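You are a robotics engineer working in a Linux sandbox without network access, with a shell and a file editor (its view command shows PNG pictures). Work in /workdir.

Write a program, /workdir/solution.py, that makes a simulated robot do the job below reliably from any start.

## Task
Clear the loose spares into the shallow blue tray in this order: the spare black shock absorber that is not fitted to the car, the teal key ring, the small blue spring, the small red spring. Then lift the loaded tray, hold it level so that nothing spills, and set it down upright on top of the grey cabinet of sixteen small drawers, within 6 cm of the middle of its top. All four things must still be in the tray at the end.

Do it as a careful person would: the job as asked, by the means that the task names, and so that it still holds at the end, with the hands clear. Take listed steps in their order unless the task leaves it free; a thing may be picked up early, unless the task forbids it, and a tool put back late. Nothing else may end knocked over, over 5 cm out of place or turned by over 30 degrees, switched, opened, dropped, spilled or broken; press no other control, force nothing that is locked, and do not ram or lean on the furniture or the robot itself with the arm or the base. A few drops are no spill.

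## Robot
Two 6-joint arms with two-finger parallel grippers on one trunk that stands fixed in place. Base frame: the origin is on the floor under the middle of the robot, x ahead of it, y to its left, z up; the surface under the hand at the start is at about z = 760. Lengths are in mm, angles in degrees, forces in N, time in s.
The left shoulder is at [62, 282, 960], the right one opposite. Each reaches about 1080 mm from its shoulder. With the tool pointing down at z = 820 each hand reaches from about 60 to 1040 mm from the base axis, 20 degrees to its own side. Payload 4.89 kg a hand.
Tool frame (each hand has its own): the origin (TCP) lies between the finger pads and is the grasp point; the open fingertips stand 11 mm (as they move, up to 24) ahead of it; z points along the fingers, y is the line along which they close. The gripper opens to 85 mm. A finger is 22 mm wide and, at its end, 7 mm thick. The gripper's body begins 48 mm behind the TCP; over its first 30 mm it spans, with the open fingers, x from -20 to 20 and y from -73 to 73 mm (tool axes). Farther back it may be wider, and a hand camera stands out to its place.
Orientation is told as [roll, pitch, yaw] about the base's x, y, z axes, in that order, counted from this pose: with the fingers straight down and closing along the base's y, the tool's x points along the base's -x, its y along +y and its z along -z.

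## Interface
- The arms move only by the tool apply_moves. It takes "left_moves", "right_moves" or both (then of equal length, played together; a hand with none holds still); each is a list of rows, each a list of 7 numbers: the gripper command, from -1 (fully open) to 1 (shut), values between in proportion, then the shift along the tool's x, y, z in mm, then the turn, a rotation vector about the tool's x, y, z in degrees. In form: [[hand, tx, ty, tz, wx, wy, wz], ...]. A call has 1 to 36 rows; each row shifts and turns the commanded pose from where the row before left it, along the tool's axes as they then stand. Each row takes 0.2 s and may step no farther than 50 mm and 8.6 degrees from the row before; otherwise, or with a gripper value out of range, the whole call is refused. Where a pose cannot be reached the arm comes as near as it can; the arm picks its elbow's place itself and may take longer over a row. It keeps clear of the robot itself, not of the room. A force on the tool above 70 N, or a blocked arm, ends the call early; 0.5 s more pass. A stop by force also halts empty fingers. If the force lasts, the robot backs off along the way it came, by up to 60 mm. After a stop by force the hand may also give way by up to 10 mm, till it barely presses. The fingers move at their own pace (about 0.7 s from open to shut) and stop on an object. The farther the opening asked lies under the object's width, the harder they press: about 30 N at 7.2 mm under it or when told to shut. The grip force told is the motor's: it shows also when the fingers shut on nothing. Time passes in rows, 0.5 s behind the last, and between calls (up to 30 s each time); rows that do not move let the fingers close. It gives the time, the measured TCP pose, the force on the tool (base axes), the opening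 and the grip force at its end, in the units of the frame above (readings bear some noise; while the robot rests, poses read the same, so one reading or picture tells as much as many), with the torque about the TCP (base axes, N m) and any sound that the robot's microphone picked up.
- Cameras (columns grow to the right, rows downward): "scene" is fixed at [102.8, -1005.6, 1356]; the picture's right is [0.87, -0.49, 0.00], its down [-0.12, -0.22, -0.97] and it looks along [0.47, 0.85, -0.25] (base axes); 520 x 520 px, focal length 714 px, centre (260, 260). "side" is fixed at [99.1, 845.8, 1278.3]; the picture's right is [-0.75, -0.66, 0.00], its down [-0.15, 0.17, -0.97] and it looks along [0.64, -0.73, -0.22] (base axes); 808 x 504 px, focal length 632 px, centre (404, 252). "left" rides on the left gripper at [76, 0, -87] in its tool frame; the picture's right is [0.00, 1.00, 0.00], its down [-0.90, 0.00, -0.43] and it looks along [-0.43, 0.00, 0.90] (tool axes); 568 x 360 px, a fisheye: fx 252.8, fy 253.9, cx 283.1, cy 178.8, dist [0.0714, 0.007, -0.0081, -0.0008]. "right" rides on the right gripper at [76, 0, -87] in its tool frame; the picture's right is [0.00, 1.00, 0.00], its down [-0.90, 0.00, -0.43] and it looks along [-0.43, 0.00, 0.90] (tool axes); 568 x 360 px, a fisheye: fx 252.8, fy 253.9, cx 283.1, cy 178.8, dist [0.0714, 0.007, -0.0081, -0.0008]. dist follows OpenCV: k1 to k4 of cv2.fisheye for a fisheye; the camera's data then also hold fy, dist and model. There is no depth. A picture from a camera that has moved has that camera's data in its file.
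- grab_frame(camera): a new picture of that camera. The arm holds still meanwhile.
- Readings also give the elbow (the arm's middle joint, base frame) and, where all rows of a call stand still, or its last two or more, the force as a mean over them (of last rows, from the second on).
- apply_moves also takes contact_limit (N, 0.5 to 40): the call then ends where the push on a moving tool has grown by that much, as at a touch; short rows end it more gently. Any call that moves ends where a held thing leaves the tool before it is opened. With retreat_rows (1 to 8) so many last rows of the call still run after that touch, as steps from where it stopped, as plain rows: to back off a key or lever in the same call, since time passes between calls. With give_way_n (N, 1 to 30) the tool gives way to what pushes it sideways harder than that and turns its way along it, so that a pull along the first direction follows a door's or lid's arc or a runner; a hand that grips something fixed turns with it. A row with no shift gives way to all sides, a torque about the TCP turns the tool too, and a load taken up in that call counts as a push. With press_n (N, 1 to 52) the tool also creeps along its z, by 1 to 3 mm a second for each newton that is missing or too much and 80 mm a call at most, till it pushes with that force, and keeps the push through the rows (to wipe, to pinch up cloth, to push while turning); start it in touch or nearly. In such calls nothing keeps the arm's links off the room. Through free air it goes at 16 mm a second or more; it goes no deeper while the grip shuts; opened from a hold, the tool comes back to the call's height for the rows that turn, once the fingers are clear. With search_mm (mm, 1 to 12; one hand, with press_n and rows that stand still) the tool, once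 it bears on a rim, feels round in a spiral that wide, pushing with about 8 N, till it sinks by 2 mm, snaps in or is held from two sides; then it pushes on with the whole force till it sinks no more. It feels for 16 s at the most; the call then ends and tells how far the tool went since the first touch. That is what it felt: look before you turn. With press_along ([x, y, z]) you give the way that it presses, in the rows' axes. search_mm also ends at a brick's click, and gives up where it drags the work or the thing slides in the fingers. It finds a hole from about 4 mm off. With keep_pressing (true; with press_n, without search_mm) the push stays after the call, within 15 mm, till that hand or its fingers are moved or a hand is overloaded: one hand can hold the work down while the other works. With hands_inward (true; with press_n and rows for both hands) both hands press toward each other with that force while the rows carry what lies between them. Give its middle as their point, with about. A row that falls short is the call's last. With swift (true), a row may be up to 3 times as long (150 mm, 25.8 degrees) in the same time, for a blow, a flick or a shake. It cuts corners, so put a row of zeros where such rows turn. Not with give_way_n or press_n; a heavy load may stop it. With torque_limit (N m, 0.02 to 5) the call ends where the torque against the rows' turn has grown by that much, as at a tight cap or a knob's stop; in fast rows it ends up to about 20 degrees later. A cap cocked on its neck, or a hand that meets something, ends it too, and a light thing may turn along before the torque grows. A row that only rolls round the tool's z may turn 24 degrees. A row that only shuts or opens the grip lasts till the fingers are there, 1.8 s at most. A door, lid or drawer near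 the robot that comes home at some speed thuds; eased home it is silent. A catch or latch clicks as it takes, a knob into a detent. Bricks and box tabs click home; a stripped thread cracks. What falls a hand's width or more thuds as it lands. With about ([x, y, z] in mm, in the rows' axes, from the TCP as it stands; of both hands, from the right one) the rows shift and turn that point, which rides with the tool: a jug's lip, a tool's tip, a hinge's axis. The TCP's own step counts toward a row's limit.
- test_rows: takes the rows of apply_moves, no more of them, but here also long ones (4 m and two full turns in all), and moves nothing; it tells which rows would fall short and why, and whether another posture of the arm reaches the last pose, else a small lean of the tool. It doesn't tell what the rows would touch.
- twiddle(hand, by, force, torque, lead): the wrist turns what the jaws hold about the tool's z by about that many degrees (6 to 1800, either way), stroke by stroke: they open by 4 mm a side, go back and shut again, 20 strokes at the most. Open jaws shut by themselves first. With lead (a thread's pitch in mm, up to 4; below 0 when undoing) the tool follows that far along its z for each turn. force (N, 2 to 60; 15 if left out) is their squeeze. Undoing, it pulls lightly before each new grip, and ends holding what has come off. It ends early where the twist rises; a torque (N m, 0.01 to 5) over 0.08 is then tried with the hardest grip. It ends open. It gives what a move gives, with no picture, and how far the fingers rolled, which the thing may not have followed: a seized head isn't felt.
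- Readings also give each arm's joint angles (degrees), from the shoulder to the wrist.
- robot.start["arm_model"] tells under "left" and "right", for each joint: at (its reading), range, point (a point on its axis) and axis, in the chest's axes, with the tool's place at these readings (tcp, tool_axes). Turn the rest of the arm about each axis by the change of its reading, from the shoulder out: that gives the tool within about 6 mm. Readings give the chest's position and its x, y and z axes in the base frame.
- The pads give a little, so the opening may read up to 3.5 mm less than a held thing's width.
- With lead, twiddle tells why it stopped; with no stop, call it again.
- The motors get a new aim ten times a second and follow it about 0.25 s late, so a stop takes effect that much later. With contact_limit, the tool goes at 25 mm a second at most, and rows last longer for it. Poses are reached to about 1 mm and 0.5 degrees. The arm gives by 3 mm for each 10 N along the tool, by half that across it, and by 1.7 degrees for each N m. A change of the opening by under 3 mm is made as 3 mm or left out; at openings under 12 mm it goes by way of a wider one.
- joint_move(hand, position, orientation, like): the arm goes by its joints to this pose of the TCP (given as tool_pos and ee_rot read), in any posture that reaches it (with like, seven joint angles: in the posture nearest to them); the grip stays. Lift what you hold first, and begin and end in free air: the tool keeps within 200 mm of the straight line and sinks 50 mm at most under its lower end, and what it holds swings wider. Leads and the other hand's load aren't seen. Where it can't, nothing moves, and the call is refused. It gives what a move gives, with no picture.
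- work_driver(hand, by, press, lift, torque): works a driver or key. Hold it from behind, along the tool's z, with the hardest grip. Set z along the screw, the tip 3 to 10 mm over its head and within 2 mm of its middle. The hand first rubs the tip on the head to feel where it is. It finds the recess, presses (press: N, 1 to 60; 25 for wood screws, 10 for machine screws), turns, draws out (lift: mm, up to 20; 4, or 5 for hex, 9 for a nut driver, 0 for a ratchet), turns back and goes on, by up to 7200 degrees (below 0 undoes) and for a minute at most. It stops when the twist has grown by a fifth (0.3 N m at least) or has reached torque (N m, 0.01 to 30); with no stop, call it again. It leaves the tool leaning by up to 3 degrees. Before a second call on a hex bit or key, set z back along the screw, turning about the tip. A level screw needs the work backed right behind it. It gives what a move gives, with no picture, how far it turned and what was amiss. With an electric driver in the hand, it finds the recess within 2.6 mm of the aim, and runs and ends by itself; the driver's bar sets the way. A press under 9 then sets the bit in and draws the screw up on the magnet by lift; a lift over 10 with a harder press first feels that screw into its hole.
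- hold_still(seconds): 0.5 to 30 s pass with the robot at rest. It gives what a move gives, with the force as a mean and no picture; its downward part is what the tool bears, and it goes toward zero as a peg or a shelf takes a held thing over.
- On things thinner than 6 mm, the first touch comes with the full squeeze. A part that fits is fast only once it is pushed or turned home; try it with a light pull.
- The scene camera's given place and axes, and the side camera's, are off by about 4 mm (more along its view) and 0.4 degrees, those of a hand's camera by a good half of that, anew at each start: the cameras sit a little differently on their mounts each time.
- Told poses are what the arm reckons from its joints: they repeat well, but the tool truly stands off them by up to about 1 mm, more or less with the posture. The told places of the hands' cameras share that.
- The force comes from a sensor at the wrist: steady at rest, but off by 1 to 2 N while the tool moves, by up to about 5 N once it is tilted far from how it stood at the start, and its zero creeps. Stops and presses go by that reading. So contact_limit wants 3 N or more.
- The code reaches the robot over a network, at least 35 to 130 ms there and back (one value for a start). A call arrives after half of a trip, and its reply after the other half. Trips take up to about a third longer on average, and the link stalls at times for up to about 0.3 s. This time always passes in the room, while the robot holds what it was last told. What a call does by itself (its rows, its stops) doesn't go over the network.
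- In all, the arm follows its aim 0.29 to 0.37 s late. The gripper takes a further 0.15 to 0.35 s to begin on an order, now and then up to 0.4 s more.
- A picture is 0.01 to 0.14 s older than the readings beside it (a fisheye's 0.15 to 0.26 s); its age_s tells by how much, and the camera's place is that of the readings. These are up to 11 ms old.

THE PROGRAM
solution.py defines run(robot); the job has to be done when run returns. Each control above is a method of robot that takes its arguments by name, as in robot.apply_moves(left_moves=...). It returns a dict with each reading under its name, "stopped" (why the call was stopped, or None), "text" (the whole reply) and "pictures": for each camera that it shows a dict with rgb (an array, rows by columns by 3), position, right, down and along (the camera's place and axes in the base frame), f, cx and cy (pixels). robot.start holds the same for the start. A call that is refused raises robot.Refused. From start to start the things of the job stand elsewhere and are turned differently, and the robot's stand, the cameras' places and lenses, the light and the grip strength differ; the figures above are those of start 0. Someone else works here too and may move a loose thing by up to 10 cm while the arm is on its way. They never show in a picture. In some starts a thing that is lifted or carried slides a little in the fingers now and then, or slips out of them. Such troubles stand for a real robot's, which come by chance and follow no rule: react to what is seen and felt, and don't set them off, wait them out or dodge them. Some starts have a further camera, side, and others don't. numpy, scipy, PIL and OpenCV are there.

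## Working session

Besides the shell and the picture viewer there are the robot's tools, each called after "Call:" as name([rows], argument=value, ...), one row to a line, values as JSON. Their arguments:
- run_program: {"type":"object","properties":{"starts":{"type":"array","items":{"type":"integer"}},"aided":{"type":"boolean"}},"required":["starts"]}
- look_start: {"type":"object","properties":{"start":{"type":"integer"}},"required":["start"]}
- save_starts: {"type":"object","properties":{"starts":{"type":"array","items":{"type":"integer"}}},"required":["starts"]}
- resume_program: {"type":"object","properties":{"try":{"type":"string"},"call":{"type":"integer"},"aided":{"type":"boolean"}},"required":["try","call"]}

Start 0 reads:
clock: 0.0
left_tool_pos: [478.7, 291.5, 1252.2]
left_ee_rot: [-0.2, 0.0, 0.0]
left_wrist_force: [0.0, 0.0, 0.0]
left_ft_torque: [0.0, 0.0, 0.0]
left_gripper_width: 85.3
left_finger_force: 0.0
left_joint angles: [-0.9, -8.0, 0.0, 81.2, 73.2, 89.8, -0.9]
left_elbow: [1.0, 411.9, 1381.1]
right_tool_pos: [377.3, -90.6, 1286.1]
right_ee_rot: [0.0, 0.0, 0.0]
right_wrist_force: [0.0, 0.0, 0.0]
right_ft_torque: [0.0, 0.0, 0.0]
right_gripper_width: 85.3
right_finger_force: 0.2
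right_joint angles: [29.0, -3.7, 0.0, 72.2, 68.5, 90.0, 29.0]
right_elbow: [32.9, -427.1, 1383.9]
chest position: [0.1, 0.1, 960.0]
chest axes: [[1.0, -0.0002, 0.0], [0.0002, 1.0, 0.0], [0.0, 0.0, 1.0]]
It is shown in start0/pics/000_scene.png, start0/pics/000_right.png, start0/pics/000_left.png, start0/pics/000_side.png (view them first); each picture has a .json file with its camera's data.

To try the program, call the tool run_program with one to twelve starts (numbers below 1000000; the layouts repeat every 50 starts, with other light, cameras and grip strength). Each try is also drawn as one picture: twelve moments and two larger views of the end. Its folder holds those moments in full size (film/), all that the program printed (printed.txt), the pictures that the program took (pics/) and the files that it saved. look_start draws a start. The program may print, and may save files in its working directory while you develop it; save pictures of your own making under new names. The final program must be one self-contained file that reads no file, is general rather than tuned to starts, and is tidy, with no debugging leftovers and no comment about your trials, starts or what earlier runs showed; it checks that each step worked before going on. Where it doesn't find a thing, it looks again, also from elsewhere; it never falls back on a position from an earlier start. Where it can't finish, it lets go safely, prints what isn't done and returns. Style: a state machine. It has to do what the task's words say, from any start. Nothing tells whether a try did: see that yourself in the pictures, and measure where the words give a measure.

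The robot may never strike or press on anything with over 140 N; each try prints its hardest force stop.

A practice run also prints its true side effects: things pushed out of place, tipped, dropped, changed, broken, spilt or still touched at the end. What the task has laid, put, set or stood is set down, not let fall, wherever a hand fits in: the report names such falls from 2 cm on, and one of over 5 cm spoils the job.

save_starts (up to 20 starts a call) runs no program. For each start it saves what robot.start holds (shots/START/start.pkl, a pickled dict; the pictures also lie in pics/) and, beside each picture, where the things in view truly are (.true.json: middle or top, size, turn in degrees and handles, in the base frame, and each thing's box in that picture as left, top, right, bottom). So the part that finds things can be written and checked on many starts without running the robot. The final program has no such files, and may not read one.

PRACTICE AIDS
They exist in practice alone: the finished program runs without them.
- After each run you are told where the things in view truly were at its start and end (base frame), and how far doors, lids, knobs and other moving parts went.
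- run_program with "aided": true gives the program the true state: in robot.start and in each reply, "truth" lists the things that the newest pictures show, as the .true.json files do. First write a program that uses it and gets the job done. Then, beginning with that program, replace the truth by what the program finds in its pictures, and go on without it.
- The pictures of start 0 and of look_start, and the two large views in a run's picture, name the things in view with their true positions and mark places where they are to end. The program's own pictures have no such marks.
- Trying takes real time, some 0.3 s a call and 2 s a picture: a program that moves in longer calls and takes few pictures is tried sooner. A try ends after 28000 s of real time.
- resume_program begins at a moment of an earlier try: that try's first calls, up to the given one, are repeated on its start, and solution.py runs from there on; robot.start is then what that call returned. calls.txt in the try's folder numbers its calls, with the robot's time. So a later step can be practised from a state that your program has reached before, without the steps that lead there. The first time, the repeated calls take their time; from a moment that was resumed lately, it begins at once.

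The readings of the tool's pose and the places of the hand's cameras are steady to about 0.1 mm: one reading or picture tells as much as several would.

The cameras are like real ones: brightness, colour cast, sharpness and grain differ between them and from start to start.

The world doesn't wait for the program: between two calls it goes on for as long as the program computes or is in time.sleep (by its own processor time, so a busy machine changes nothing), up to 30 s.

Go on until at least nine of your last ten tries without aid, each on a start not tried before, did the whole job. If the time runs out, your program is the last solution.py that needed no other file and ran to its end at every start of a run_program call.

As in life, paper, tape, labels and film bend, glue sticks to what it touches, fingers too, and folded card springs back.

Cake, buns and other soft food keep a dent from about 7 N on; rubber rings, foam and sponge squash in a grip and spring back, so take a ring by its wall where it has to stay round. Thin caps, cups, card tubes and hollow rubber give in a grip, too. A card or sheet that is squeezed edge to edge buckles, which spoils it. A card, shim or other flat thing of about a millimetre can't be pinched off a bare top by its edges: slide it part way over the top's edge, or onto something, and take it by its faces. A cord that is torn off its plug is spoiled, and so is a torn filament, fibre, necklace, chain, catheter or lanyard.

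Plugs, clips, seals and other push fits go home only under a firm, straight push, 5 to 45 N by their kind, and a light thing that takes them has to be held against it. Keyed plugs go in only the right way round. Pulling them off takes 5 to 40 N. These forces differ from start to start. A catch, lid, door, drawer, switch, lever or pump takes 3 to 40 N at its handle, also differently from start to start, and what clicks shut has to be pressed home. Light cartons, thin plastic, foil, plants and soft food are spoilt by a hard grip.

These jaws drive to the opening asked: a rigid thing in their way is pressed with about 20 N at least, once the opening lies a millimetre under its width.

```bash
cd /workdir; ls -laR . | head -60; cat start0/pics/*.json; nproc; free -g; python3 -V; pip list 2>/dev/null
```

```text
.:
total 16
drwxr-xr-x  4 agent agent 4096 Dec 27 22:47 .
drwxr-xr-x 22 root  root  4096 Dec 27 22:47 ..
drwxr-xr-x  2 agent agent 4096 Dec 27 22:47 pics
drwxr-xr-x  3 agent agent 4096 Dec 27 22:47 start0

./pics:
total 8
drwxr-xr-x 2 agent agent 4096 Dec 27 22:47 .
drwxr-xr-x 4 agent agent 4096 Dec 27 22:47 ..

./start0:
total 12
drwxr-xr-x 3 agent agent 4096 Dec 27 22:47 .
drwxr-xr-x 4 agent agent 4096 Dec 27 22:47 ..
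drwxr-xr-x 2 agent agent 4096 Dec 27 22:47 pics

./start0/pics:
total 1592
drwxr-xr-x 2 agent agent   4096 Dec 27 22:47 .
drwxr-xr-x 3 agent agent   4096 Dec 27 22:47 ..
-rw-r--r-- 1 agent agent    269 Jan  1  1970 000_left.json
-rw-r--r-- 1 agent agent 261085 Jan  1  1970 000_left.png
-rw-r--r-- 1 agent agent    269 Jan  1  1970 000_right.json
-rw-r--r-- 1 agent agent 332037 Jan  1  1970 000_right.png
-rw-r--r-- 1 agent agent    198 Jan  1  1970 000_scene.json
-rw-r--r-- 1 agent agent 424544 Jan  1  1970 000_scene.png
-rw-r--r-- 1 agent agent    195 Jan  1  1970 000_side.json
-rw-r--r-- 1 agent agent 578598 Jan  1  1970 000_side.png
{"position": [402.8, 291.9, 1338.4], "right": [0.001, 1.0, -0.0041], "down": [0.9028, 0.0008, 0.4302], "along": [0.4302, -0.0042, -0.9028], "f": 252.8, "cx": 283.1, "cy": 178.8, "fy": 253.9, "dist": [0.0714, 0.007, -0.0081, -0.0008], "model": "fisheye", "age_s": 0.245}{"position": [301.6, -90.8, 1372.7], "right": [0.0005, 1.0, -0.0002], "down": [0.903, -0.0004, 0.4297], "along": [0.4297, -0.0004, -0.903], "f": 252.8, "cx": 283.1, "cy": 178.8, "fy": 253.9, "dist": [0.0714, 0.007, -0.0081, -0.0008], "model": "fisheye", "age_s": 0.157}{"position": [102.8, -1005.6, 1356.0], "right": [0.8724, -0.4888, 0.0], "down": [-0.1206, -0.2152, -0.9691], "along": [0.4737, 0.8454, -0.2467], "f": 714.3, "cx": 260.0, "cy": 260.0, "age_s": 0.128}{"position": [99.1, 845.8, 1278.3], "right": [-0.7511, -0.6602, 0.0], "down": [-0.1479, 0.1683, -0.9746], "along": [0.6434, -0.732, -0.2241], "f": 632.0, "cx": 404.0, "cy": 252.0, "age_s": 0.102}2
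               total        used        free      shared  buff/cache   available
Mem:               3           0           3           0           0           3
Swap:              0           0           0
Python 3.13.15
```

View /workdir/start0/pics/000_scene.png

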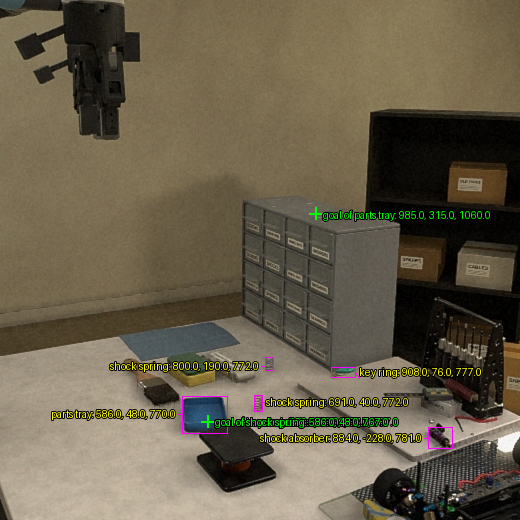

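View /workdir/start0/pics/000_right.png

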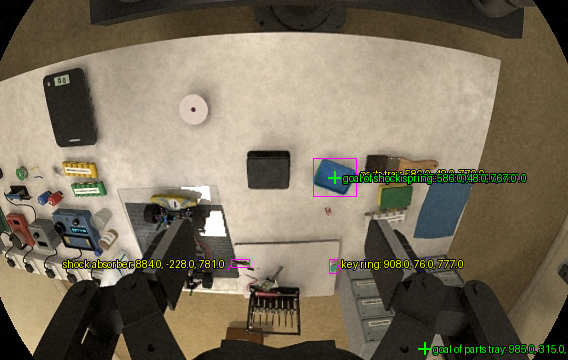

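View /workdir/start0/pics/000_left.png

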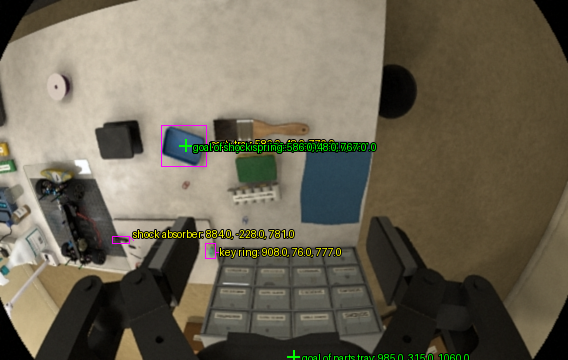

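View /workdir/start0/pics/000_side.png

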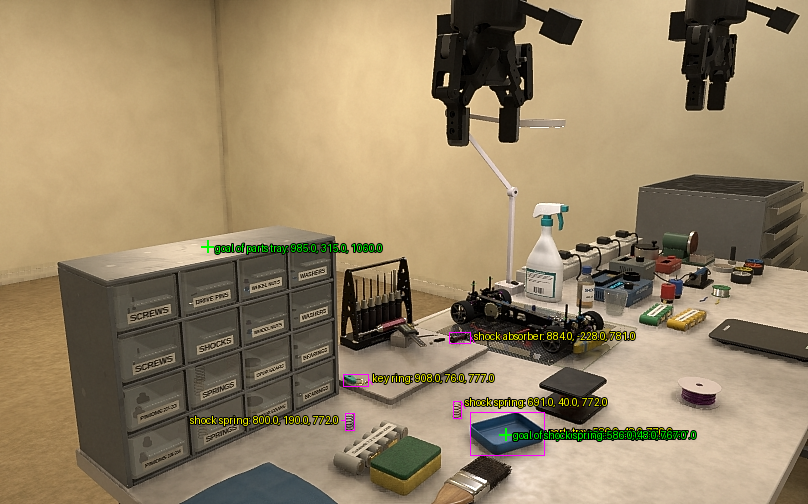

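Call:
save_starts(starts=[0,1,2,3,4,5,6,7,8,9,10,11,12,13,14,15,16,17,18,19])

```text
shots/0: start.pkl, pics/000_scene.true.json, pics/000_right.true.json, pics/000_left.true.json, pics/000_side.true.json
shots/1: start.pkl, pics/000_scene.true.json, pics/000_right.true.json, pics/000_left.true.json, pics/000_side.true.json
shots/2: start.pkl, pics/000_scene.true.json, pics/000_right.true.json, pics/000_left.true.json, pics/000_side.true.json
shots/3: start.pkl, pics/000_scene.true.json, pics/000_right.true.json, pics/000_left.true.json, pics/000_side.true.json
shots/4: start.pkl, pics/000_scene.true.json, pics/000_right.true.json, pics/000_left.true.json, pics/000_side.true.json
shots/5: start.pkl, pics/000_scene.true.json, pics/000_right.true.json, pics/000_left.true.json, pics/000_side.true.json
shots/6: start.pkl, pics/000_scene.true.json, pics/000_right.true.json, pics/000_left.true.json, pics/000_side.true.json
shots/7: start.pkl, pics/000_scene.true.json, pics/000_right.true.json, pics/000_left.true.json, pics/000_side.true.json
shots/8: start.pkl, pics/000_scene.true.json, pics/000_right.true.json, pics/000_left.true.json, pics/000_side.true.json
shots/9: start.pkl, pics/000_scene.true.json, pics/000_right.true.json, pics/000_left.true.json, pics/000_side.true.json
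shots/10: start.pkl, pics/000_scene.true.json, pics/000_right.true.json, pics/000_left.true.json, pics/000_side.true.json
shots/11: start.pkl, pics/000_scene.true.json, pics/000_right.true.json, pics/000_left.true.json, pics/000_side.true.json
shots/12: start.pkl, pics/000_scene.true.json, pics/000_right.true.json, pics/000_left.true.json, pics/000_side.true.json
shots/13: start.pkl, pics/000_scene.true.json, pics/000_right.true.json, pics/000_left.true.json, pics/000_side.true.json
shots/14: start.pkl, pics/000_scene.true.json, pics/000_right.true.json, pics/000_left.true.json, pics/000_side.true.json
shots/15: start.pkl, pics/000_scene.true.json, pics/000_right.true.json, pics/000_left.true.json, pics/000_side.true.json
shots/16: start.pkl, pics/000_scene.true.json, pics/000_right.true.json, pics/000_left.true.json, pics/000_side.true.json
shots/17: start.pkl, pics/000_scene.true.json, pics/000_right.true.json, pics/000_left.true.json, pics/000_side.true.json
shots/18: start.pkl, pics/000_scene.true.json, pics/000_right.true.json, pics/000_left.true.json, pics/000_side.true.json
shots/19: start.pkl, pics/000_scene.true.json, pics/000_right.true.json, pics/000_left.true.json, pics/000_side.true.json
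```

```bash
cd /workdir; ls -R shots/0; for f in shots/0/pics/*.true.json; do echo $f; cat $f; echo; done; python3 -c "
import pickle
d=pickle.load(open('shots/0/start.pkl','rb'))
for k,v in d.items():
    if k=='pictures':
        for c,p in v.items(): print(c,{a:(b if a!='rgb' else b.shape) for a,b in p.items()})
    else: print(k,':',v)
import numpy,scipy,cv2,PIL
print(numpy.__version__,scipy.__version__,cv2.__version__,PIL.__version__)
"; python3 -c "import torch" ; python3 -c "import sklearn"; python3 -c "import matplotlib"; which gcc g++ cc
```

```text
shots/0:
pics
start.pkl

shots/0/pics:
000_left.json
000_left.png
000_left.true.json
000_right.json
000_right.png
000_right.true.json
000_scene.json
000_scene.png
000_scene.true.json
000_side.json
000_side.png
000_side.true.json
shots/0/pics/000_left.true.json
{"time_s": 0.0, "things": [{"name": "shock absorber", "centre": [884.0, -228.0, 781.0], "size": [61.0, 22.0, 16.0], "yaw": -90.0, "tilt": 0, "foot_top_z": [773.0, 789.0], "box": [112, 236, 129, 243]}, {"name": "parts tray", "centre": [586.0, 48.0, 770.0], "size": [100.0, 75.0, 20.0], "yaw": -111.0, "tilt": 0, "foot_top_z": [760.0, 780.0], "box": [161, 125, 206, 166]}, {"name": "key ring", "centre": [908.0, 76.0, 777.0], "size": [57.0, 23.0, 7.0], "yaw": 180.0, "tilt": 0, "foot_top_z": [773.0, 780.0], "box": [205, 243, 215, 258]}, {"name": "shock spring", "centre": [800.0, 190.0, 772.0], "size": [15.0, 14.0, 24.0], "yaw": -4.0, "tilt": 0, "foot_top_z": [760.0, 784.0]}, {"name": "shock spring", "centre": [691.0, 40.0, 772.0], "size": [15.0, 14.0, 24.0], "yaw": -150.0, "tilt": 0, "foot_top_z": [760.0, 784.0]}, {"name": "small parts cabinet top", "top": [985.0, 315.0, 1060.0], "size": [388.0, 148.0], "yaw": -90.0}]}
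shots/0/pics/000_right.true.json
{"time_s": 0.0, "things": [{"name": "shock absorber", "centre": [884.0, -228.0, 781.0], "size": [61.0, 22.0, 16.0], "yaw": -90.0, "tilt": 0, "foot_top_z": [773.0, 789.0], "box": [231, 259, 249, 267]}, {"name": "parts tray", "centre": [586.0, 48.0, 770.0], "size": [100.0, 75.0, 20.0], "yaw": -111.0, "tilt": 0, "foot_top_z": [760.0, 780.0], "box": [313, 158, 356, 196]}, {"name": "key ring", "centre": [908.0, 76.0, 777.0], "size": [57.0, 23.0, 7.0], "yaw": 180.0, "tilt": 0, "foot_top_z": [773.0, 780.0], "box": [329, 259, 337, 273]}, {"name": "shock spring", "centre": [800.0, 190.0, 772.0], "size": [15.0, 14.0, 24.0], "yaw": -4.0, "tilt": 0, "foot_top_z": [760.0, 784.0]}, {"name": "shock spring", "centre": [691.0, 40.0, 772.0], "size": [15.0, 14.0, 24.0], "yaw": -150.0, "tilt": 0, "foot_top_z": [760.0, 784.0]}, {"name": "small parts cabinet top", "top": [985.0, 315.0, 1060.0], "size": [388.0, 148.0], "yaw": -90.0}]}
shots/0/pics/000_scene.true.json
{"time_s": 0.0, "things": [{"name": "shock absorber", "centre": [884.0, -228.0, 781.0], "size": [61.0, 22.0, 16.0], "yaw": -90.0, "tilt": 0, "foot_top_z": [773.0, 789.0], "box": [428, 427, 452, 448]}, {"name": "parts tray", "centre": [586.0, 48.0, 770.0], "size": [100.0, 75.0, 20.0], "yaw": -111.0, "tilt": 0, "foot_top_z": [760.0, 780.0], "box": [182, 396, 227, 433]}, {"name": "key ring", "centre": [908.0, 76.0, 777.0], "size": [57.0, 23.0, 7.0], "yaw": 180.0, "tilt": 0, "foot_top_z": [773.0, 780.0], "box": [331, 367, 355, 377]}, {"name": "shock spring", "centre": [800.0, 190.0, 772.0], "size": [15.0, 14.0, 24.0], "yaw": -4.0, "tilt": 0, "foot_top_z": [760.0, 784.0], "box": [265, 357, 273, 370]}, {"name": "shock spring", "centre": [691.0, 40.0, 772.0], "size": [15.0, 14.0, 24.0], "yaw": -150.0, "tilt":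 0, "foot_top_z": [760.0, 784.0], "box": [254, 395, 262, 411]}, {"name": "small parts cabinet top", "top": [985.0, 315.0, 1060.0], "size": [388.0, 148.0], "yaw": -90.0}]}
shots/0/pics/000_side.true.json
{"time_s": 0.0, "things": [{"name": "shock absorber", "centre": [884.0, -228.0, 781.0], "size": [61.0, 22.0, 16.0], "yaw": -90.0, "tilt": 0, "foot_top_z": [773.0, 789.0], "box": [449, 332, 470, 343]}, {"name": "parts tray", "centre": [586.0, 48.0, 770.0], "size": [100.0, 75.0, 20.0], "yaw": -111.0, "tilt": 0, "foot_top_z": [760.0, 780.0], "box": [470, 412, 544, 455]}, {"name": "key ring", "centre": [908.0, 76.0, 777.0], "size": [57.0, 23.0, 7.0], "yaw": 180.0, "tilt": 0, "foot_top_z": [773.0, 780.0], "box": [343, 374, 368, 386]}, {"name": "shock spring", "centre": [800.0, 190.0, 772.0], "size": [15.0, 14.0, 24.0], "yaw": -4.0, "tilt": 0, "foot_top_z": [760.0, 784.0], "box": [345, 413, 354, 430]}, {"name": "shock spring", "centre": [691.0, 40.0, 772.0], "size": [15.0, 14.0, 24.0], "yaw": -150.0, "tilt": 0, "foot_top_z": [760.0, 784.0], "box": [453, 401, 461, 418]}, {"name": "small parts cabinet top", "top": [985.0, 315.0, 1060.0], "size": [388.0, 148.0], "yaw": -90.0}]}
stopped : None
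text : clock: 0.0
left_tool_pos: [478.7, 291.5, 1252.2]
left_ee_rot: [-0.2, 0.0, 0.0]
left_wrist_force: [0.0, 0.0, 0.0]
left_ft_torque: [0.0, 0.0, 0.0]
left_gripper_width: 85.3
left_finger_force: 0.0
left_joint angles: [-0.9, -8.0, 0.0, 81.2, 73.2, 89.8, -0.9]
left_elbow: [1.0, 411.9, 1381.1]
right_tool_pos: [377.3, -90.6, 1286.1]
right_ee_rot: [0.0, 0.0, 0.0]
right_wrist_force: [0.0, 0.0, 0.0]
right_ft_torque: [0.0, 0.0, 0.0]
right_gripper_width: 85.3
right_finger_force: 0.2
right_joint angles: [29.0, -3.7, 0.0, 72.2, 68.5, 90.0, 29.0]
right_elbow: [32.9, -427.1, 1383.9]
chest position: [0.1, 0.1, 960.0]
chest axes: [[1.0, -0.0002, 0.0], [0.0002, 1.0, 0.0], [0.0, 0.0, 1.0]]
clock : 0.0
left_tool_pos : [478.7, 291.5, 1252.2]
left_ee_rot : [-0.2, 0.0, 0.0]
left_wrist_force : [0.0, 0.0, 0.0]
left_ft_torque : [0.0, 0.0, 0.0]
left_gripper_width : 85.3
left_finger_force : 0.0
left_joint angles : [-0.9, -8.0, 0.0, 81.2, 73.2, 89.8, -0.9]
left_elbow : [1.0, 411.9, 1381.1]
right_tool_pos : [377.3, -90.6, 1286.1]
right_ee_rot : [0.0, 0.0, 0.0]
right_wrist_force : [0.0, 0.0, 0.0]
right_ft_torque : [0.0, 0.0, 0.0]
right_gripper_width : 85.3
right_finger_force : 0.2
right_joint angles : [29.0, -3.7, 0.0, 72.2, 68.5, 90.0, 29.0]
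right_elbow : [32.9, -427.1, 1383.9]
chest position : [0.1, 0.1, 960.0]
chest axes : [[1.0, -0.0002, 0.0], [0.0002, 1.0, 0.0], [0.0, 0.0, 1.0]]
scene {'position': array([  102.8, -1005.6,  1356. ]), 'right': array([ 0.8724, -0.4888,  0.    ]), 'down': array([-0.1206, -0.2152, -0.9691]), 'along': array([ 0.4737,  0.8454, -0.2467]), 'f': 714.3, 'cx': 260.0, 'cy': 260.0, 'age_s': 0.128, 'rgb': (520, 520, 3)}
right {'position': array([ 301.6,  -90.8, 1372.7]), 'right': array([ 5.e-04,  1.e+00, -2.e-04]), 'down': array([ 9.030e-01, -4.000e-04,  4.297e-01]), 'along': array([ 4.297e-01, -4.000e-04, -9.030e-01]), 'f': 252.8, 'cx': 283.1, 'cy': 178.8, 'fy': 253.9, 'dist': array([ 0.0714,  0.007 , -0.0081, -0.0008]), 'model': 'fisheye', 'age_s': 0.157, 'rgb': (360, 568, 3)}
left {'position': array([ 402.8,  291.9, 1338.4]), 'right': array([ 0.001 ,  1.    , -0.0041]), 'down': array([9.028e-01, 8.000e-04, 4.302e-01]), 'along': array([ 0.4302, -0.0042, -0.9028]), 'f': 252.8, 'cx': 283.1, 'cy': 178.8, 'fy': 253.9, 'dist': array([ 0.0714,  0.007 , -0.0081, -0.0008]), 'model': 'fisheye', 'age_s': 0.245, 'rgb': (360, 568, 3)}
side {'position': array([  99.1,  845.8, 1278.3]), 'right': array([-0.7511, -0.6602,  0.    ]), 'down': array([-0.1479,  0.1683, -0.9746]), 'along': array([ 0.6434, -0.732 , -0.2241]), 'f': 632.0, 'cx': 404.0, 'cy': 252.0, 'age_s': 0.102, 'rgb': (504, 808, 3)}
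arm_model : {'left': {'at': [-0.91, -7.97, 0.0, 81.16, 73.21, 89.78, -0.94], 'range': [[-170.0, 170.0], [-95.0, 112.0], [0.0, 0.0], [2.0, 164.0], [-66.0, 273.0], [-170.0, 170.0], [-175.0, 175.0]], 'point': [[60.0, 420.0, 0.0], [62.2, 282.0, 0.0], [62.2, 282.0, 0.0], [1.2, 412.1, 420.9], [376.4, 418.0, 534.3], [378.4, 291.0, 534.3], [478.5, 292.2, 434.3]], 'axis': [[0.0, 0.0, -1.0], [-0.0159, 0.9999, 0.0], [0.0, 0.0, 0.0], [-0.0159, 0.9999, 0.0], [0.0159, -0.9999, 0.0], [0.9999, 0.0159, 0.0004], [-0.0005, 0.0038, 1.0]], 'slides': [False, False, False, False, False, False, False], 'tcp': [478.5, 291.7, 292.3], 'tool_axes': [[-1.0, 0.0006, -0.0005], [0.0006, 1.0, -0.0038], [0.0005, -0.0038, -1.0]]}, 'right': {'at': [29.04, -3.7, 0.0, 72.17, 68.47, 90.0, 29.03], 'range': [[-170.0, 170.0], [-95.0, 112.0], [0.0, 0.0], [2.0, 164.0], [-66.0, 273.0], [-170.0, 170.0], [-175.0, 175.0]], 'point': [[60.0, -420.0, 0.0], [-7.0, -299.3, 0.0], [-7.0, -299.3, 0.0], [32.6, -427.2, 424.1], [351.4, -250.2, 568.0], [289.8, -139.2, 568.0], [377.2, -90.6, 468.0]], 'axis': [[0.0, 0.0, 1.0], [-0.4853, 0.8743, 0.0], [0.0, 0.0, 0.0], [-0.4853, 0.8743, 0.0], [0.4853, -0.8743, 0.0], [-0.8743, -0.4853, -0.0001], [0.0, 0.0001, -1.0]], 'slides': [False, False, False, False, False, False, False], 'tcp': [377.2, -90.6, 326.0], 'tool_axes': [[-1.0, -0.0001, 0.0], [-0.0001, 1.0, 0.0001], [0.0, 0.0001, -1.0]]}}
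2.3.5 1.16.1 4.12.0 12.3.0Traceback (most recent call last):
  File "<string>", line 1, in <module>
    import torch
ModuleNotFoundError: No module named 'torch'
Traceback (most recent call last):
  File "<string>", line 1, in <module>
    import sklearn
ModuleNotFoundError: No module named 'sklearn'
Traceback (most recent call last):
  File "<string>", line 1, in <module>
    import matplotlib
ModuleNotFoundError: No module named 'matplotlib'
which: no gcc in (/usr/local/sbin:/usr/local/bin:/usr/sbin:/usr/bin:/sbin:/bin)
which: no g++ in (/usr/local/sbin:/usr/local/bin:/usr/sbin:/usr/bin:/sbin:/bin)
which: no cc in (/usr/local/sbin:/usr/local/bin:/usr/sbin:/usr/bin:/sbin:/bin)
```

Call:
save_starts(starts=[20,21,22,23,24,25,26,27,28,29])

```text
shots/20: start.pkl, pics/000_scene.true.json, pics/000_right.true.json, pics/000_left.true.json, pics/000_side.true.json
shots/21: start.pkl, pics/000_scene.true.json, pics/000_right.true.json, pics/000_left.true.json, pics/000_side.true.json
shots/22: start.pkl, pics/000_scene.true.json, pics/000_right.true.json, pics/000_left.true.json, pics/000_side.true.json
shots/23: start.pkl, pics/000_scene.true.json, pics/000_right.true.json, pics/000_left.true.json, pics/000_side.true.json
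shots/24: start.pkl, pics/000_scene.true.json, pics/000_right.true.json, pics/000_left.true.json, pics/000_side.true.json
shots/25: start.pkl, pics/000_scene.true.json, pics/000_right.true.json, pics/000_left.true.json, pics/000_side.true.json
shots/26: start.pkl, pics/000_scene.true.json, pics/000_right.true.json, pics/000_left.true.json, pics/000_side.true.json
shots/27: start.pkl, pics/000_scene.true.json, pics/000_right.true.json, pics/000_left.true.json, pics/000_side.true.json
shots/28: start.pkl, pics/000_scene.true.json, pics/000_right.true.json, pics/000_left.true.json, pics/000_side.true.json
shots/29: start.pkl, pics/000_scene.true.json, pics/000_right.true.json, pics/000_left.true.json, pics/000_side.true.json
```

```bash
cd /workdir; cat > tab.py <<'E'
import json,glob,pickle,sys,os
import numpy as np
for s in sorted(int(x) for x in os.listdir('shots')):
    d=pickle.load(open(f'shots/{s}/start.pkl','rb'))
    th={}
    for f in glob.glob(f'shots/{s}/pics/*.true.json'):
        n=0
        for t in json.load(open(f))['things']:
            k=(t['name'],tuple(t.get('centre',t.get('top'))))
            th[k]=t
    print(s,list(d['pictures']),'L',d['left_tool_pos'],d['left_ee_rot'],'R',d['right_tool_pos'],d['right_ee_rot'],d['chest position'])
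    print('    ',' | '.join(f"{t['name'][:9]} {[int(v) for v in k[1]]} {int(t['yaw'])} {[int(v) for v in t['size']]}" for k,t in th.items()))
E
python3 tab.py
```

```text
0 ['scene', 'right', 'left', 'side'] L [478.7, 291.5, 1252.2] [-0.2, 0.0, 0.0] R [377.3, -90.6, 1286.1] [0.0, 0.0, 0.0] [0.1, 0.1, 960.0]
     shock abs [884, -228, 781] -90 [61, 22, 16] | parts tra [586, 48, 770] -111 [100, 75, 20] | key ring [908, 76, 777] 180 [57, 23, 7] | shock spr [800, 190, 772] -4 [15, 14, 24] | shock spr [691, 40, 772] -150 [15, 14, 24] | small par [985, 315, 1060] -90 [388, 148]
1 ['scene', 'right', 'left', 'side'] L [438.2, 181.8, 1262.4] [0.0, 0.0, 0.0] R [338.2, -189.7, 1334.4] [0.0, 0.0, 0.0] [-0.0, 0.0, 960.0]
     shock abs [884, -278, 781] -90 [61, 22, 16] | parts tra [833, 203, 770] 107 [100, 75, 20] | key ring [839, -111, 777] 91 [57, 23, 7] | shock spr [627, -280, 772] -141 [15, 14, 24] | shock spr [549, -254, 772] 40 [15, 14, 24] | small par [985, 265, 1060] -90 [388, 148]
2 ['scene', 'right', 'left', 'side'] L [356.4, 152.5, 1309.1] [-0.1, 0.1, 0.0] R [376.9, -93.7, 1263.2] [0.0, 0.0, 0.0] [0.2, -0.0, 960.0]
     shock abs [884, -228, 781] -90 [61, 22, 16] | parts tra [627, 33, 770] 14 [100, 75, 20] | key ring [840, 27, 777] 62 [57, 23, 7] | shock spr [790, 169, 772] -126 [15, 14, 24] | shock spr [763, 55, 772] 21 [15, 14, 24] | small par [985, 315, 1060] -90 [388, 148]
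3 ['scene', 'right', 'left', 'side'] L [378.4, 85.5, 1310.8] [0.0, 0.0, 0.0] R [325.5, -211.3, 1320.5] [0.0, 0.0, 0.0] [0.1, 0.1, 960.0]
     shock abs [834, -278, 781] -90 [61, 22, 16] | parts tra [532, -8, 770] -31 [100, 75, 20] | key ring [963, -23, 777] 117 [57, 23, 7] | shock spr [618, -168, 772] 8 [15, 14, 24] | shock spr [542, -360, 772] -64 [15, 14, 24] | small par [935, 265, 1060] -90 [388, 148]
4 ['scene', 'right', 'left', 'side'] L [364.8, 132.0, 1317.3] [0.0, 0.0, 0.0] R [440.9, -175.0, 1219.9] [0.2, -0.1, -0.3] [-0.1, 0.2, 960.0]
     shock abs [834, -278, 781] -90 [61, 22, 16] | parts tra [564, -11, 770] -140 [100, 75, 20] | key ring [793, -201, 777] -50 [57, 23, 7] | shock spr [737, 146, 772] -172 [15, 14, 24] | shock spr [625, -275, 772] 71 [15, 14, 24] | small par [935, 265, 1060] -90 [388, 148] | car work  [510, -175, 785] 0 [90, 110, 50]
5 ['scene', 'right', 'left', 'side'] L [356.2, 154.1, 1277.7] [0.2, 0.0, 0.1] R [365.6, -129.8, 1269.4] [0.0, 0.0, 0.1] [-0.0, -0.0, 960.1]
     shock abs [834, -228, 781] -90 [61, 22, 16] | parts tra [784, 226, 770] 71 [100, 75, 20] | key ring [832, -10, 777] -87 [57, 23, 7] | shock spr [722, -36, 772] 27 [15, 14, 24] | shock spr [607, -166, 772] -164 [15, 14, 24] | small par [935, 315, 1060] -90 [388, 148]
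6 ['scene', 'right', 'left', 'side'] L [350.5, 165.4, 1294.4] [0.0, 0.2, 0.0] R [341.7, -184.3, 1321.7] [0.1, 0.0, -0.1] [0.1, -0.1, 960.0]
     shock abs [834, -278, 781] -90 [61, 22, 16] | parts tra [624, 22, 770] -173 [100, 75, 20] | key ring [806, -42, 777] 50 [57, 23, 7] | shock spr [696, -66, 772] 0 [15, 14, 24] | shock spr [532, 27, 772] -125 [15, 14, 24] | small par [935, 265, 1060] -90 [388, 148]
7 ['scene', 'right', 'left', 'side'] L [453.7, 137.9, 1220.3] [0.0, -0.1, -0.1] R [410.4, -238.2, 1271.4] [0.0, 0.0, -0.1] [-0.0, 0.1, 959.9]
     shock abs [884, -278, 781] -90 [61, 22, 16] | parts tra [689, 36, 770] 3 [100, 75, 20] | key ring [936, -15, 777] 176 [57, 23, 7] | shock spr [716, -212, 772] -114 [15, 14, 24] | shock spr [562, -27, 772] -97 [15, 14, 24] | small par [985, 265, 1060] -90 [388, 148]
8 ['scene', 'right', 'left', 'side'] L [365.5, 129.8, 1286.5] [0.0, 0.0, 0.0] R [427.3, -205.4, 1271.1] [0.0, 0.0, 0.0] [0.0, 0.2, 960.0]
     shock abs [834, -328, 781] -90 [61, 22, 16] | parts tra [520, -45, 770] -157 [100, 75, 20] | key ring [817, -34, 777] -132 [57, 23, 7] | shock spr [682, -89, 772] 153 [15, 14, 24] | shock spr [623, -304, 772] -35 [15, 14, 24] | small par [935, 215, 1060] -90 [388, 148]
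9 ['scene', 'right', 'left', 'side'] L [444.5, 165.0, 1254.2] [0.0, 0.0, 0.0] R [424.4, -210.5, 1273.8] [0.0, 0.0, 0.0] [-0.1, 0.1, 960.0]
     shock abs [834, -278, 781] -90 [61, 22, 16] | parts tra [523, 23, 770] 4 [100, 75, 20] | key ring [855, 0, 777] 94 [57, 23, 7] | shock spr [434, -131, 772] 42 [15, 14, 24] | shock spr [672, -77, 772] 169 [15, 14, 24] | small par [935, 265, 1060] -90 [388, 148]
10 ['scene', 'right', 'left', 'side'] L [353.3, 160.8, 1292.3] [0.0, 0.1, 0.0] R [358.4, -148.0, 1299.4] [0.2, 0.0, 0.1] [0.1, -0.0, 959.9]
     shock abs [834, -228, 781] -90 [61, 22, 16] | parts tra [640, 79, 770] 90 [100, 75, 20] | key ring [966, 31, 777] 178 [57, 23, 7] | shock spr [704, -47, 772] 17 [15, 14, 24] | shock spr [613, -56, 772] -141 [15, 14, 24] | small par [935, 315, 1060] -90 [388, 148]
11 ['scene', 'right', 'left', 'side'] L [446.4, 158.4, 1241.0] [0.0, -0.1, -0.1] R [411.0, -236.2, 1279.6] [0.0, 0.0, 0.0] [-0.0, 0.2, 959.9]
     shock abs [834, -278, 781] -90 [61, 22, 16] | parts tra [633, -171, 770] -130 [100, 75, 20] | key ring [799, -100, 777] 24 [57, 23, 7] | shock spr [614, -77, 772] 158 [15, 14, 24] | shock spr [556, -78, 772] 142 [15, 14, 24] | small par [935, 265, 1060] -90 [388, 148]
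12 ['scene', 'right', 'left', 'side'] L [376.2, 95.2, 1255.0] [0.0, 0.0, 0.0] R [347.5, -172.8, 1315.6] [0.2, -0.1, 0.1] [0.1, -0.0, 960.1]
     shock abs [834, -278, 781] -90 [61, 22, 16] | parts tra [602, 31, 770] -2 [100, 75, 20] | key ring [790, -24, 777] -138 [57, 23, 7] | shock spr [583, -132, 772] 112 [15, 14, 24] | shock spr [620, -178, 772] 162 [15, 14, 24] | small par [935, 265, 1060] -90 [388, 148]
13 ['scene', 'right', 'left', 'side'] L [360.0, 144.6, 1273.6] [0.0, 0.0, 0.0] R [441.5, -174.5, 1242.2] [0.0, 0.0, -0.1] [0.0, 0.1, 960.1]
     shock abs [884, -328, 781] -90 [61, 22, 16] | parts tra [852, 87, 770] 106 [100, 75, 20] | key ring [891, -93, 777] -143 [57, 23, 7] | shock spr [553, -11, 772] -158 [15, 14, 24] | shock spr [622, -102, 772] 132 [15, 14, 24] | small par [985, 215, 1060] -90 [388, 148]
14 ['scene', 'right', 'left', 'side'] L [360.5, 144.8, 1306.5] [-0.1, -0.1, 0.1] R [366.0, -128.8, 1274.6] [0.0, -0.1, -0.1] [0.2, -0.0, 960.1]
     shock abs [884, -228, 781] -90 [61, 22, 16] | parts tra [504, 59, 770] -151 [100, 75, 20] | key ring [943, 23, 777] 92 [57, 23, 7] | shock spr [748, -148, 772] 10 [15, 14, 24] | shock spr [622, 46, 772] -117 [15, 14, 24] | small par [985, 315, 1060] -90 [388, 148]
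15 ['scene', 'right', 'left', 'side'] L [377.6, 89.4, 1314.0] [0.0, 0.0, 0.0] R [458.7, -322.4, 1272.7] [0.0, 0.0, 0.0] [-0.1, 0.1, 959.9]
     shock abs [884, -328, 781] -90 [61, 22, 16] | parts tra [613, -36, 770] -94 [100, 75, 20] | key ring [912, -121, 777] -123 [57, 23, 7] | shock spr [737, -202, 772] -95 [15, 14, 24] | shock spr [534, -125, 772] -111 [15, 14, 24] | small par [985, 215, 1060] -90 [388, 148]
16 ['scene', 'right', 'left', 'side'] L [374.9, 100.8, 1311.0] [-0.2, -0.1, 0.1] R [385.9, -274.9, 1317.2] [0.0, 0.0, 0.0] [-0.0, 0.0, 959.9]
     shock abs [884, -328, 781] -90 [61, 22, 16] | parts tra [694, -42, 770] 180 [100, 75, 20] | key ring [847, -237, 777] -101 [57, 23, 7] | shock spr [824, 52, 772] 18 [15, 14, 24] | shock spr [604, -384, 772] -73 [15, 14, 24] | small par [985, 215, 1060] -90 [388, 148]
17 ['scene', 'right', 'left', 'side'] L [355.2, 156.7, 1295.9] [0.0, 0.0, 0.0] R [373.9, -103.2, 1305.1] [0.0, 0.0, 0.0] [-0.1, -0.1, 960.0]
     shock abs [884, -228, 781] -90 [61, 22, 16] | parts tra [845, 187, 770] -71 [100, 75, 20] | key ring [970, 67, 777] -10 [57, 23, 7] | shock spr [659, -106, 772] 147 [15, 14, 24] | shock spr [663, -52, 772] 167 [15, 14, 24] | small par [985, 315, 1060] -90 [388, 148]
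18 ['scene', 'right', 'left', 'side'] L [510.5, 230.8, 1220.0] [0.0, 0.0, -0.1] R [340.5, -185.2, 1340.8] [0.0, 0.0, 0.0] [-0.1, -0.1, 960.1]
     shock abs [884, -278, 781] -90 [61, 22, 16] | parts tra [588, -34, 770] -94 [100, 75, 20] | key ring [918, 10, 777] 135 [57, 23, 7] | shock spr [481, -97, 772] 42 [15, 14, 24] | shock spr [677, -103, 772] -73 [15, 14, 24] | small par [985, 265, 1060] -90 [388, 148]
19 ['scene', 'right', 'left', 'side'] L [411.6, 235.6, 1288.0] [0.0, 0.0, 0.0] R [371.0, -113.8, 1263.1] [0.0, 0.0, 0.0] [0.0, 0.0, 960.2]
     shock abs [834, -228, 781] -90 [61, 22, 16] | parts tra [776, 253, 770] 175 [100, 75, 20] | key ring [797, 17, 777] 148 [57, 23, 7] | shock spr [556, -45, 772] -50 [15, 14, 24] | shock spr [545, -238, 772] 25 [15, 14, 24] | small par [935, 315, 1060] -90 [388, 148]
20 ['scene', 'right', 'left', 'side'] L [360.6, 143.3, 1278.6] [0.1, 0.1, 0.0] R [483.4, -283.8, 1247.2] [0.0, 0.0, 0.0] [0.0, 0.0, 959.9]
     shock abs [834, -328, 781] -90 [61, 22, 16] | parts tra [472, -60, 770] 52 [100, 75, 20] | key ring [956, -61, 777] -82 [57, 23, 7] | shock spr [591, -21, 772] 177 [15, 14, 24] | shock spr [590, -207, 772] 14 [15, 14, 24] | small par [935, 215, 1060] -90 [388, 148]
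21 ['scene', 'right', 'left', 'side'] L [368.7, 120.1, 1246.9] [0.0, 0.0, 0.0] R [423.4, -212.7, 1257.8] [0.0, -0.1, 0.0] [0.1, 0.1, 960.0]
     shock abs [834, -328, 781] -90 [61, 22, 16] | parts tra [566, -86, 770] 20 [100, 75, 20] | key ring [871, -120, 777] -104 [57, 23, 7] | shock spr [677, -35, 772] 87 [15, 14, 24] | shock spr [695, -76, 772] 96 [15, 14, 24] | small par [935, 215, 1060] -90 [388, 148]
22 ['scene', 'right', 'left', 'side'] L [364.4, 132.7, 1270.4] [-0.1, 0.0, 0.1] R [342.2, -182.9, 1294.0] [0.1, 0.0, 0.0] [0.1, 0.0, 960.1]
     shock abs [884, -228, 781] -90 [61, 22, 16] | parts tra [681, -17, 770] 84 [100, 75, 20] | key ring [905, 9, 777] -38 [57, 23, 7] | shock spr [656, -116, 772] -41 [15, 14, 24] | shock spr [746, -60, 772] 147 [15, 14, 24] | small par [985, 315, 1060] -90 [388, 148]
23 ['scene', 'right', 'left', 'side'] L [377.6, 89.5, 1293.9] [0.0, 0.0, 0.0] R [486.8, -276.5, 1255.6] [-0.1, 0.2, 0.3] [-0.0, 0.1, 960.0]
     shock abs [834, -228, 781] -90 [61, 22, 16] | parts tra [654, -72, 770] 48 [100, 75, 20] | key ring [904, 52, 777] -153 [57, 23, 7] | shock spr [689, -210, 772] -110 [15, 14, 24] | shock spr [545, -266, 772] 59 [15, 14, 24] | small par [935, 315, 1060] -90 [388, 148]
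24 ['scene', 'right', 'left', 'side'] L [452.3, 142.9, 1220.3] [0.0, 0.0, 0.0] R [352.2, -162.6, 1286.5] [0.2, 0.0, 0.0] [0.0, -0.0, 960.0]
     shock abs [884, -278, 781] -90 [61, 22, 16] | parts tra [837, 160, 770] 159 [100, 75, 20] | key ring [954, -26, 777] 20 [57, 23, 7] | shock spr [646, 28, 772] 63 [15, 14, 24] | shock spr [549, -347, 772] 169 [15, 14, 24] | small par [985, 265, 1060] -90 [388, 148]
25 ['scene', 'right', 'left', 'side'] L [415.4, 229.9, 1266.9] [0.0, 0.0, 0.1] R [371.0, -114.1, 1251.8] [0.1, -0.1, -0.1] [0.0, 0.1, 959.9]
     shock abs [834, -228, 781] -90 [61, 22, 16] | parts tra [575, 42, 770] -9 [100, 75, 20] | key ring [801, -137, 777] -70 [57, 23, 7] | shock spr [701, 70, 772] -13 [15, 14, 24] | shock spr [481, 22, 772] 110 [15, 14, 24] | small par [935, 315, 1060] -90 [388, 148]
26 ['scene', 'right', 'left', 'side'] L [370.2, 117.2, 1266.1] [0.0, 0.0, 0.1] R [421.7, -218.1, 1268.7] [-0.1, 0.0, -0.1] [0.0, -0.1, 960.0]
     shock abs [834, -328, 781] -90 [61, 22, 16] | parts tra [465, -66, 770] 68 [100, 75, 20] | key ring [861, -84, 777] 67 [57, 23, 7] | shock spr [576, -54, 772] -69 [15, 14, 24] | shock spr [655, -292, 772] 28 [15, 14, 24] | small par [935, 215, 1060] -90 [388, 148]
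27 ['scene', 'right', 'left', 'side'] L [381.3, 70.3, 1220.0] [0.0, 0.0, 0.0] R [486.8, -277.4, 1241.6] [0.0, 0.0, 0.0] [-0.2, 0.1, 960.0]
     shock abs [834, -328, 781] -90 [61, 22, 16] | parts tra [535, -76, 770] 159 [100, 75, 20] | key ring [783, -229, 777] -72 [57, 23, 7] | shock spr [686, -84, 772] 106 [15, 14, 24] | shock spr [686, -324, 772] 141 [15, 14, 24] | small par [935, 215, 1060] -90 [388, 148]
28 ['scene', 'right', 'left', 'side'] L [447.9, 156.1, 1219.7] [0.0, 0.0, 0.1] R [339.1, -189.1, 1305.1] [0.1, 0.0, 0.0] [0.1, -0.2, 960.0]
     shock abs [834, -278, 781] -90 [61, 22, 16] | parts tra [527, -49, 770] -99 [100, 75, 20] | key ring [784, -238, 777] -89 [57, 23, 7] | shock spr [639, -106, 772] -162 [15, 14, 24] | shock spr [562, -267, 772] -164 [15, 14, 24] | small par [935, 265, 1060] -90 [388, 148]
29 ['scene', 'right', 'left', 'side'] L [446.3, 160.2, 1219.8] [0.0, 0.0, 0.0] R [346.7, -174.2, 1329.0] [0.1, 0.0, 0.0] [0.2, -0.1, 960.0]
     shock abs [834, -228, 781] -90 [61, 22, 16] | parts tra [596, 67, 770] 177 [100, 75, 20] | key ring [847, -30, 777] 123 [57, 23, 7] | shock spr [589, -14, 772] -21 [15, 14, 24] | shock spr [665, -235, 772] -50 [15, 14, 24] | small par [935, 315, 1060] -90 [388, 148]
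```

```bash
cd /workdir; mkdir -p v; cat > mont.py <<'E'
import sys,cv2,numpy as np
# usage: mont.py out cols scale files...
out=sys.argv[1]; cols=int(sys.argv[2]); sc=float(sys.argv[3])
ims=[cv2.imread(f) for f in sys.argv[4:]]
ims=[cv2.resize(i,None,fx=sc,fy=sc,interpolation=cv2.INTER_CUBIC if sc>1 else cv2.INTER_AREA) for i in ims]
for i,f in zip(ims,sys.argv[4:]): cv2.putText(i,f[-32:],(4,14),0,0.45,(0,255,255),1)
h=max(i.shape[0] for i in ims); w=max(i.shape[1] for i in ims)
rows=(len(ims)+cols-1)//cols
M=np.zeros((rows*h,cols*w,3),np.uint8)
for k,i in enumerate(ims): M[k//cols*h:k//cols*h+i.shape[0],k%cols*w:k%cols*w+i.shape[1]]=i
cv2.imwrite(out,M)
E
python3 mont.py v/a.png 3 1 shots/{1,2,3,4,5,6,7,8,9,10,11,12}/pics/000_right.png
python3 mont.py v/b.png 2 1 shots/{1,2,3,4,5,6}/pics/000_side.png
```

```text
(no output)
```

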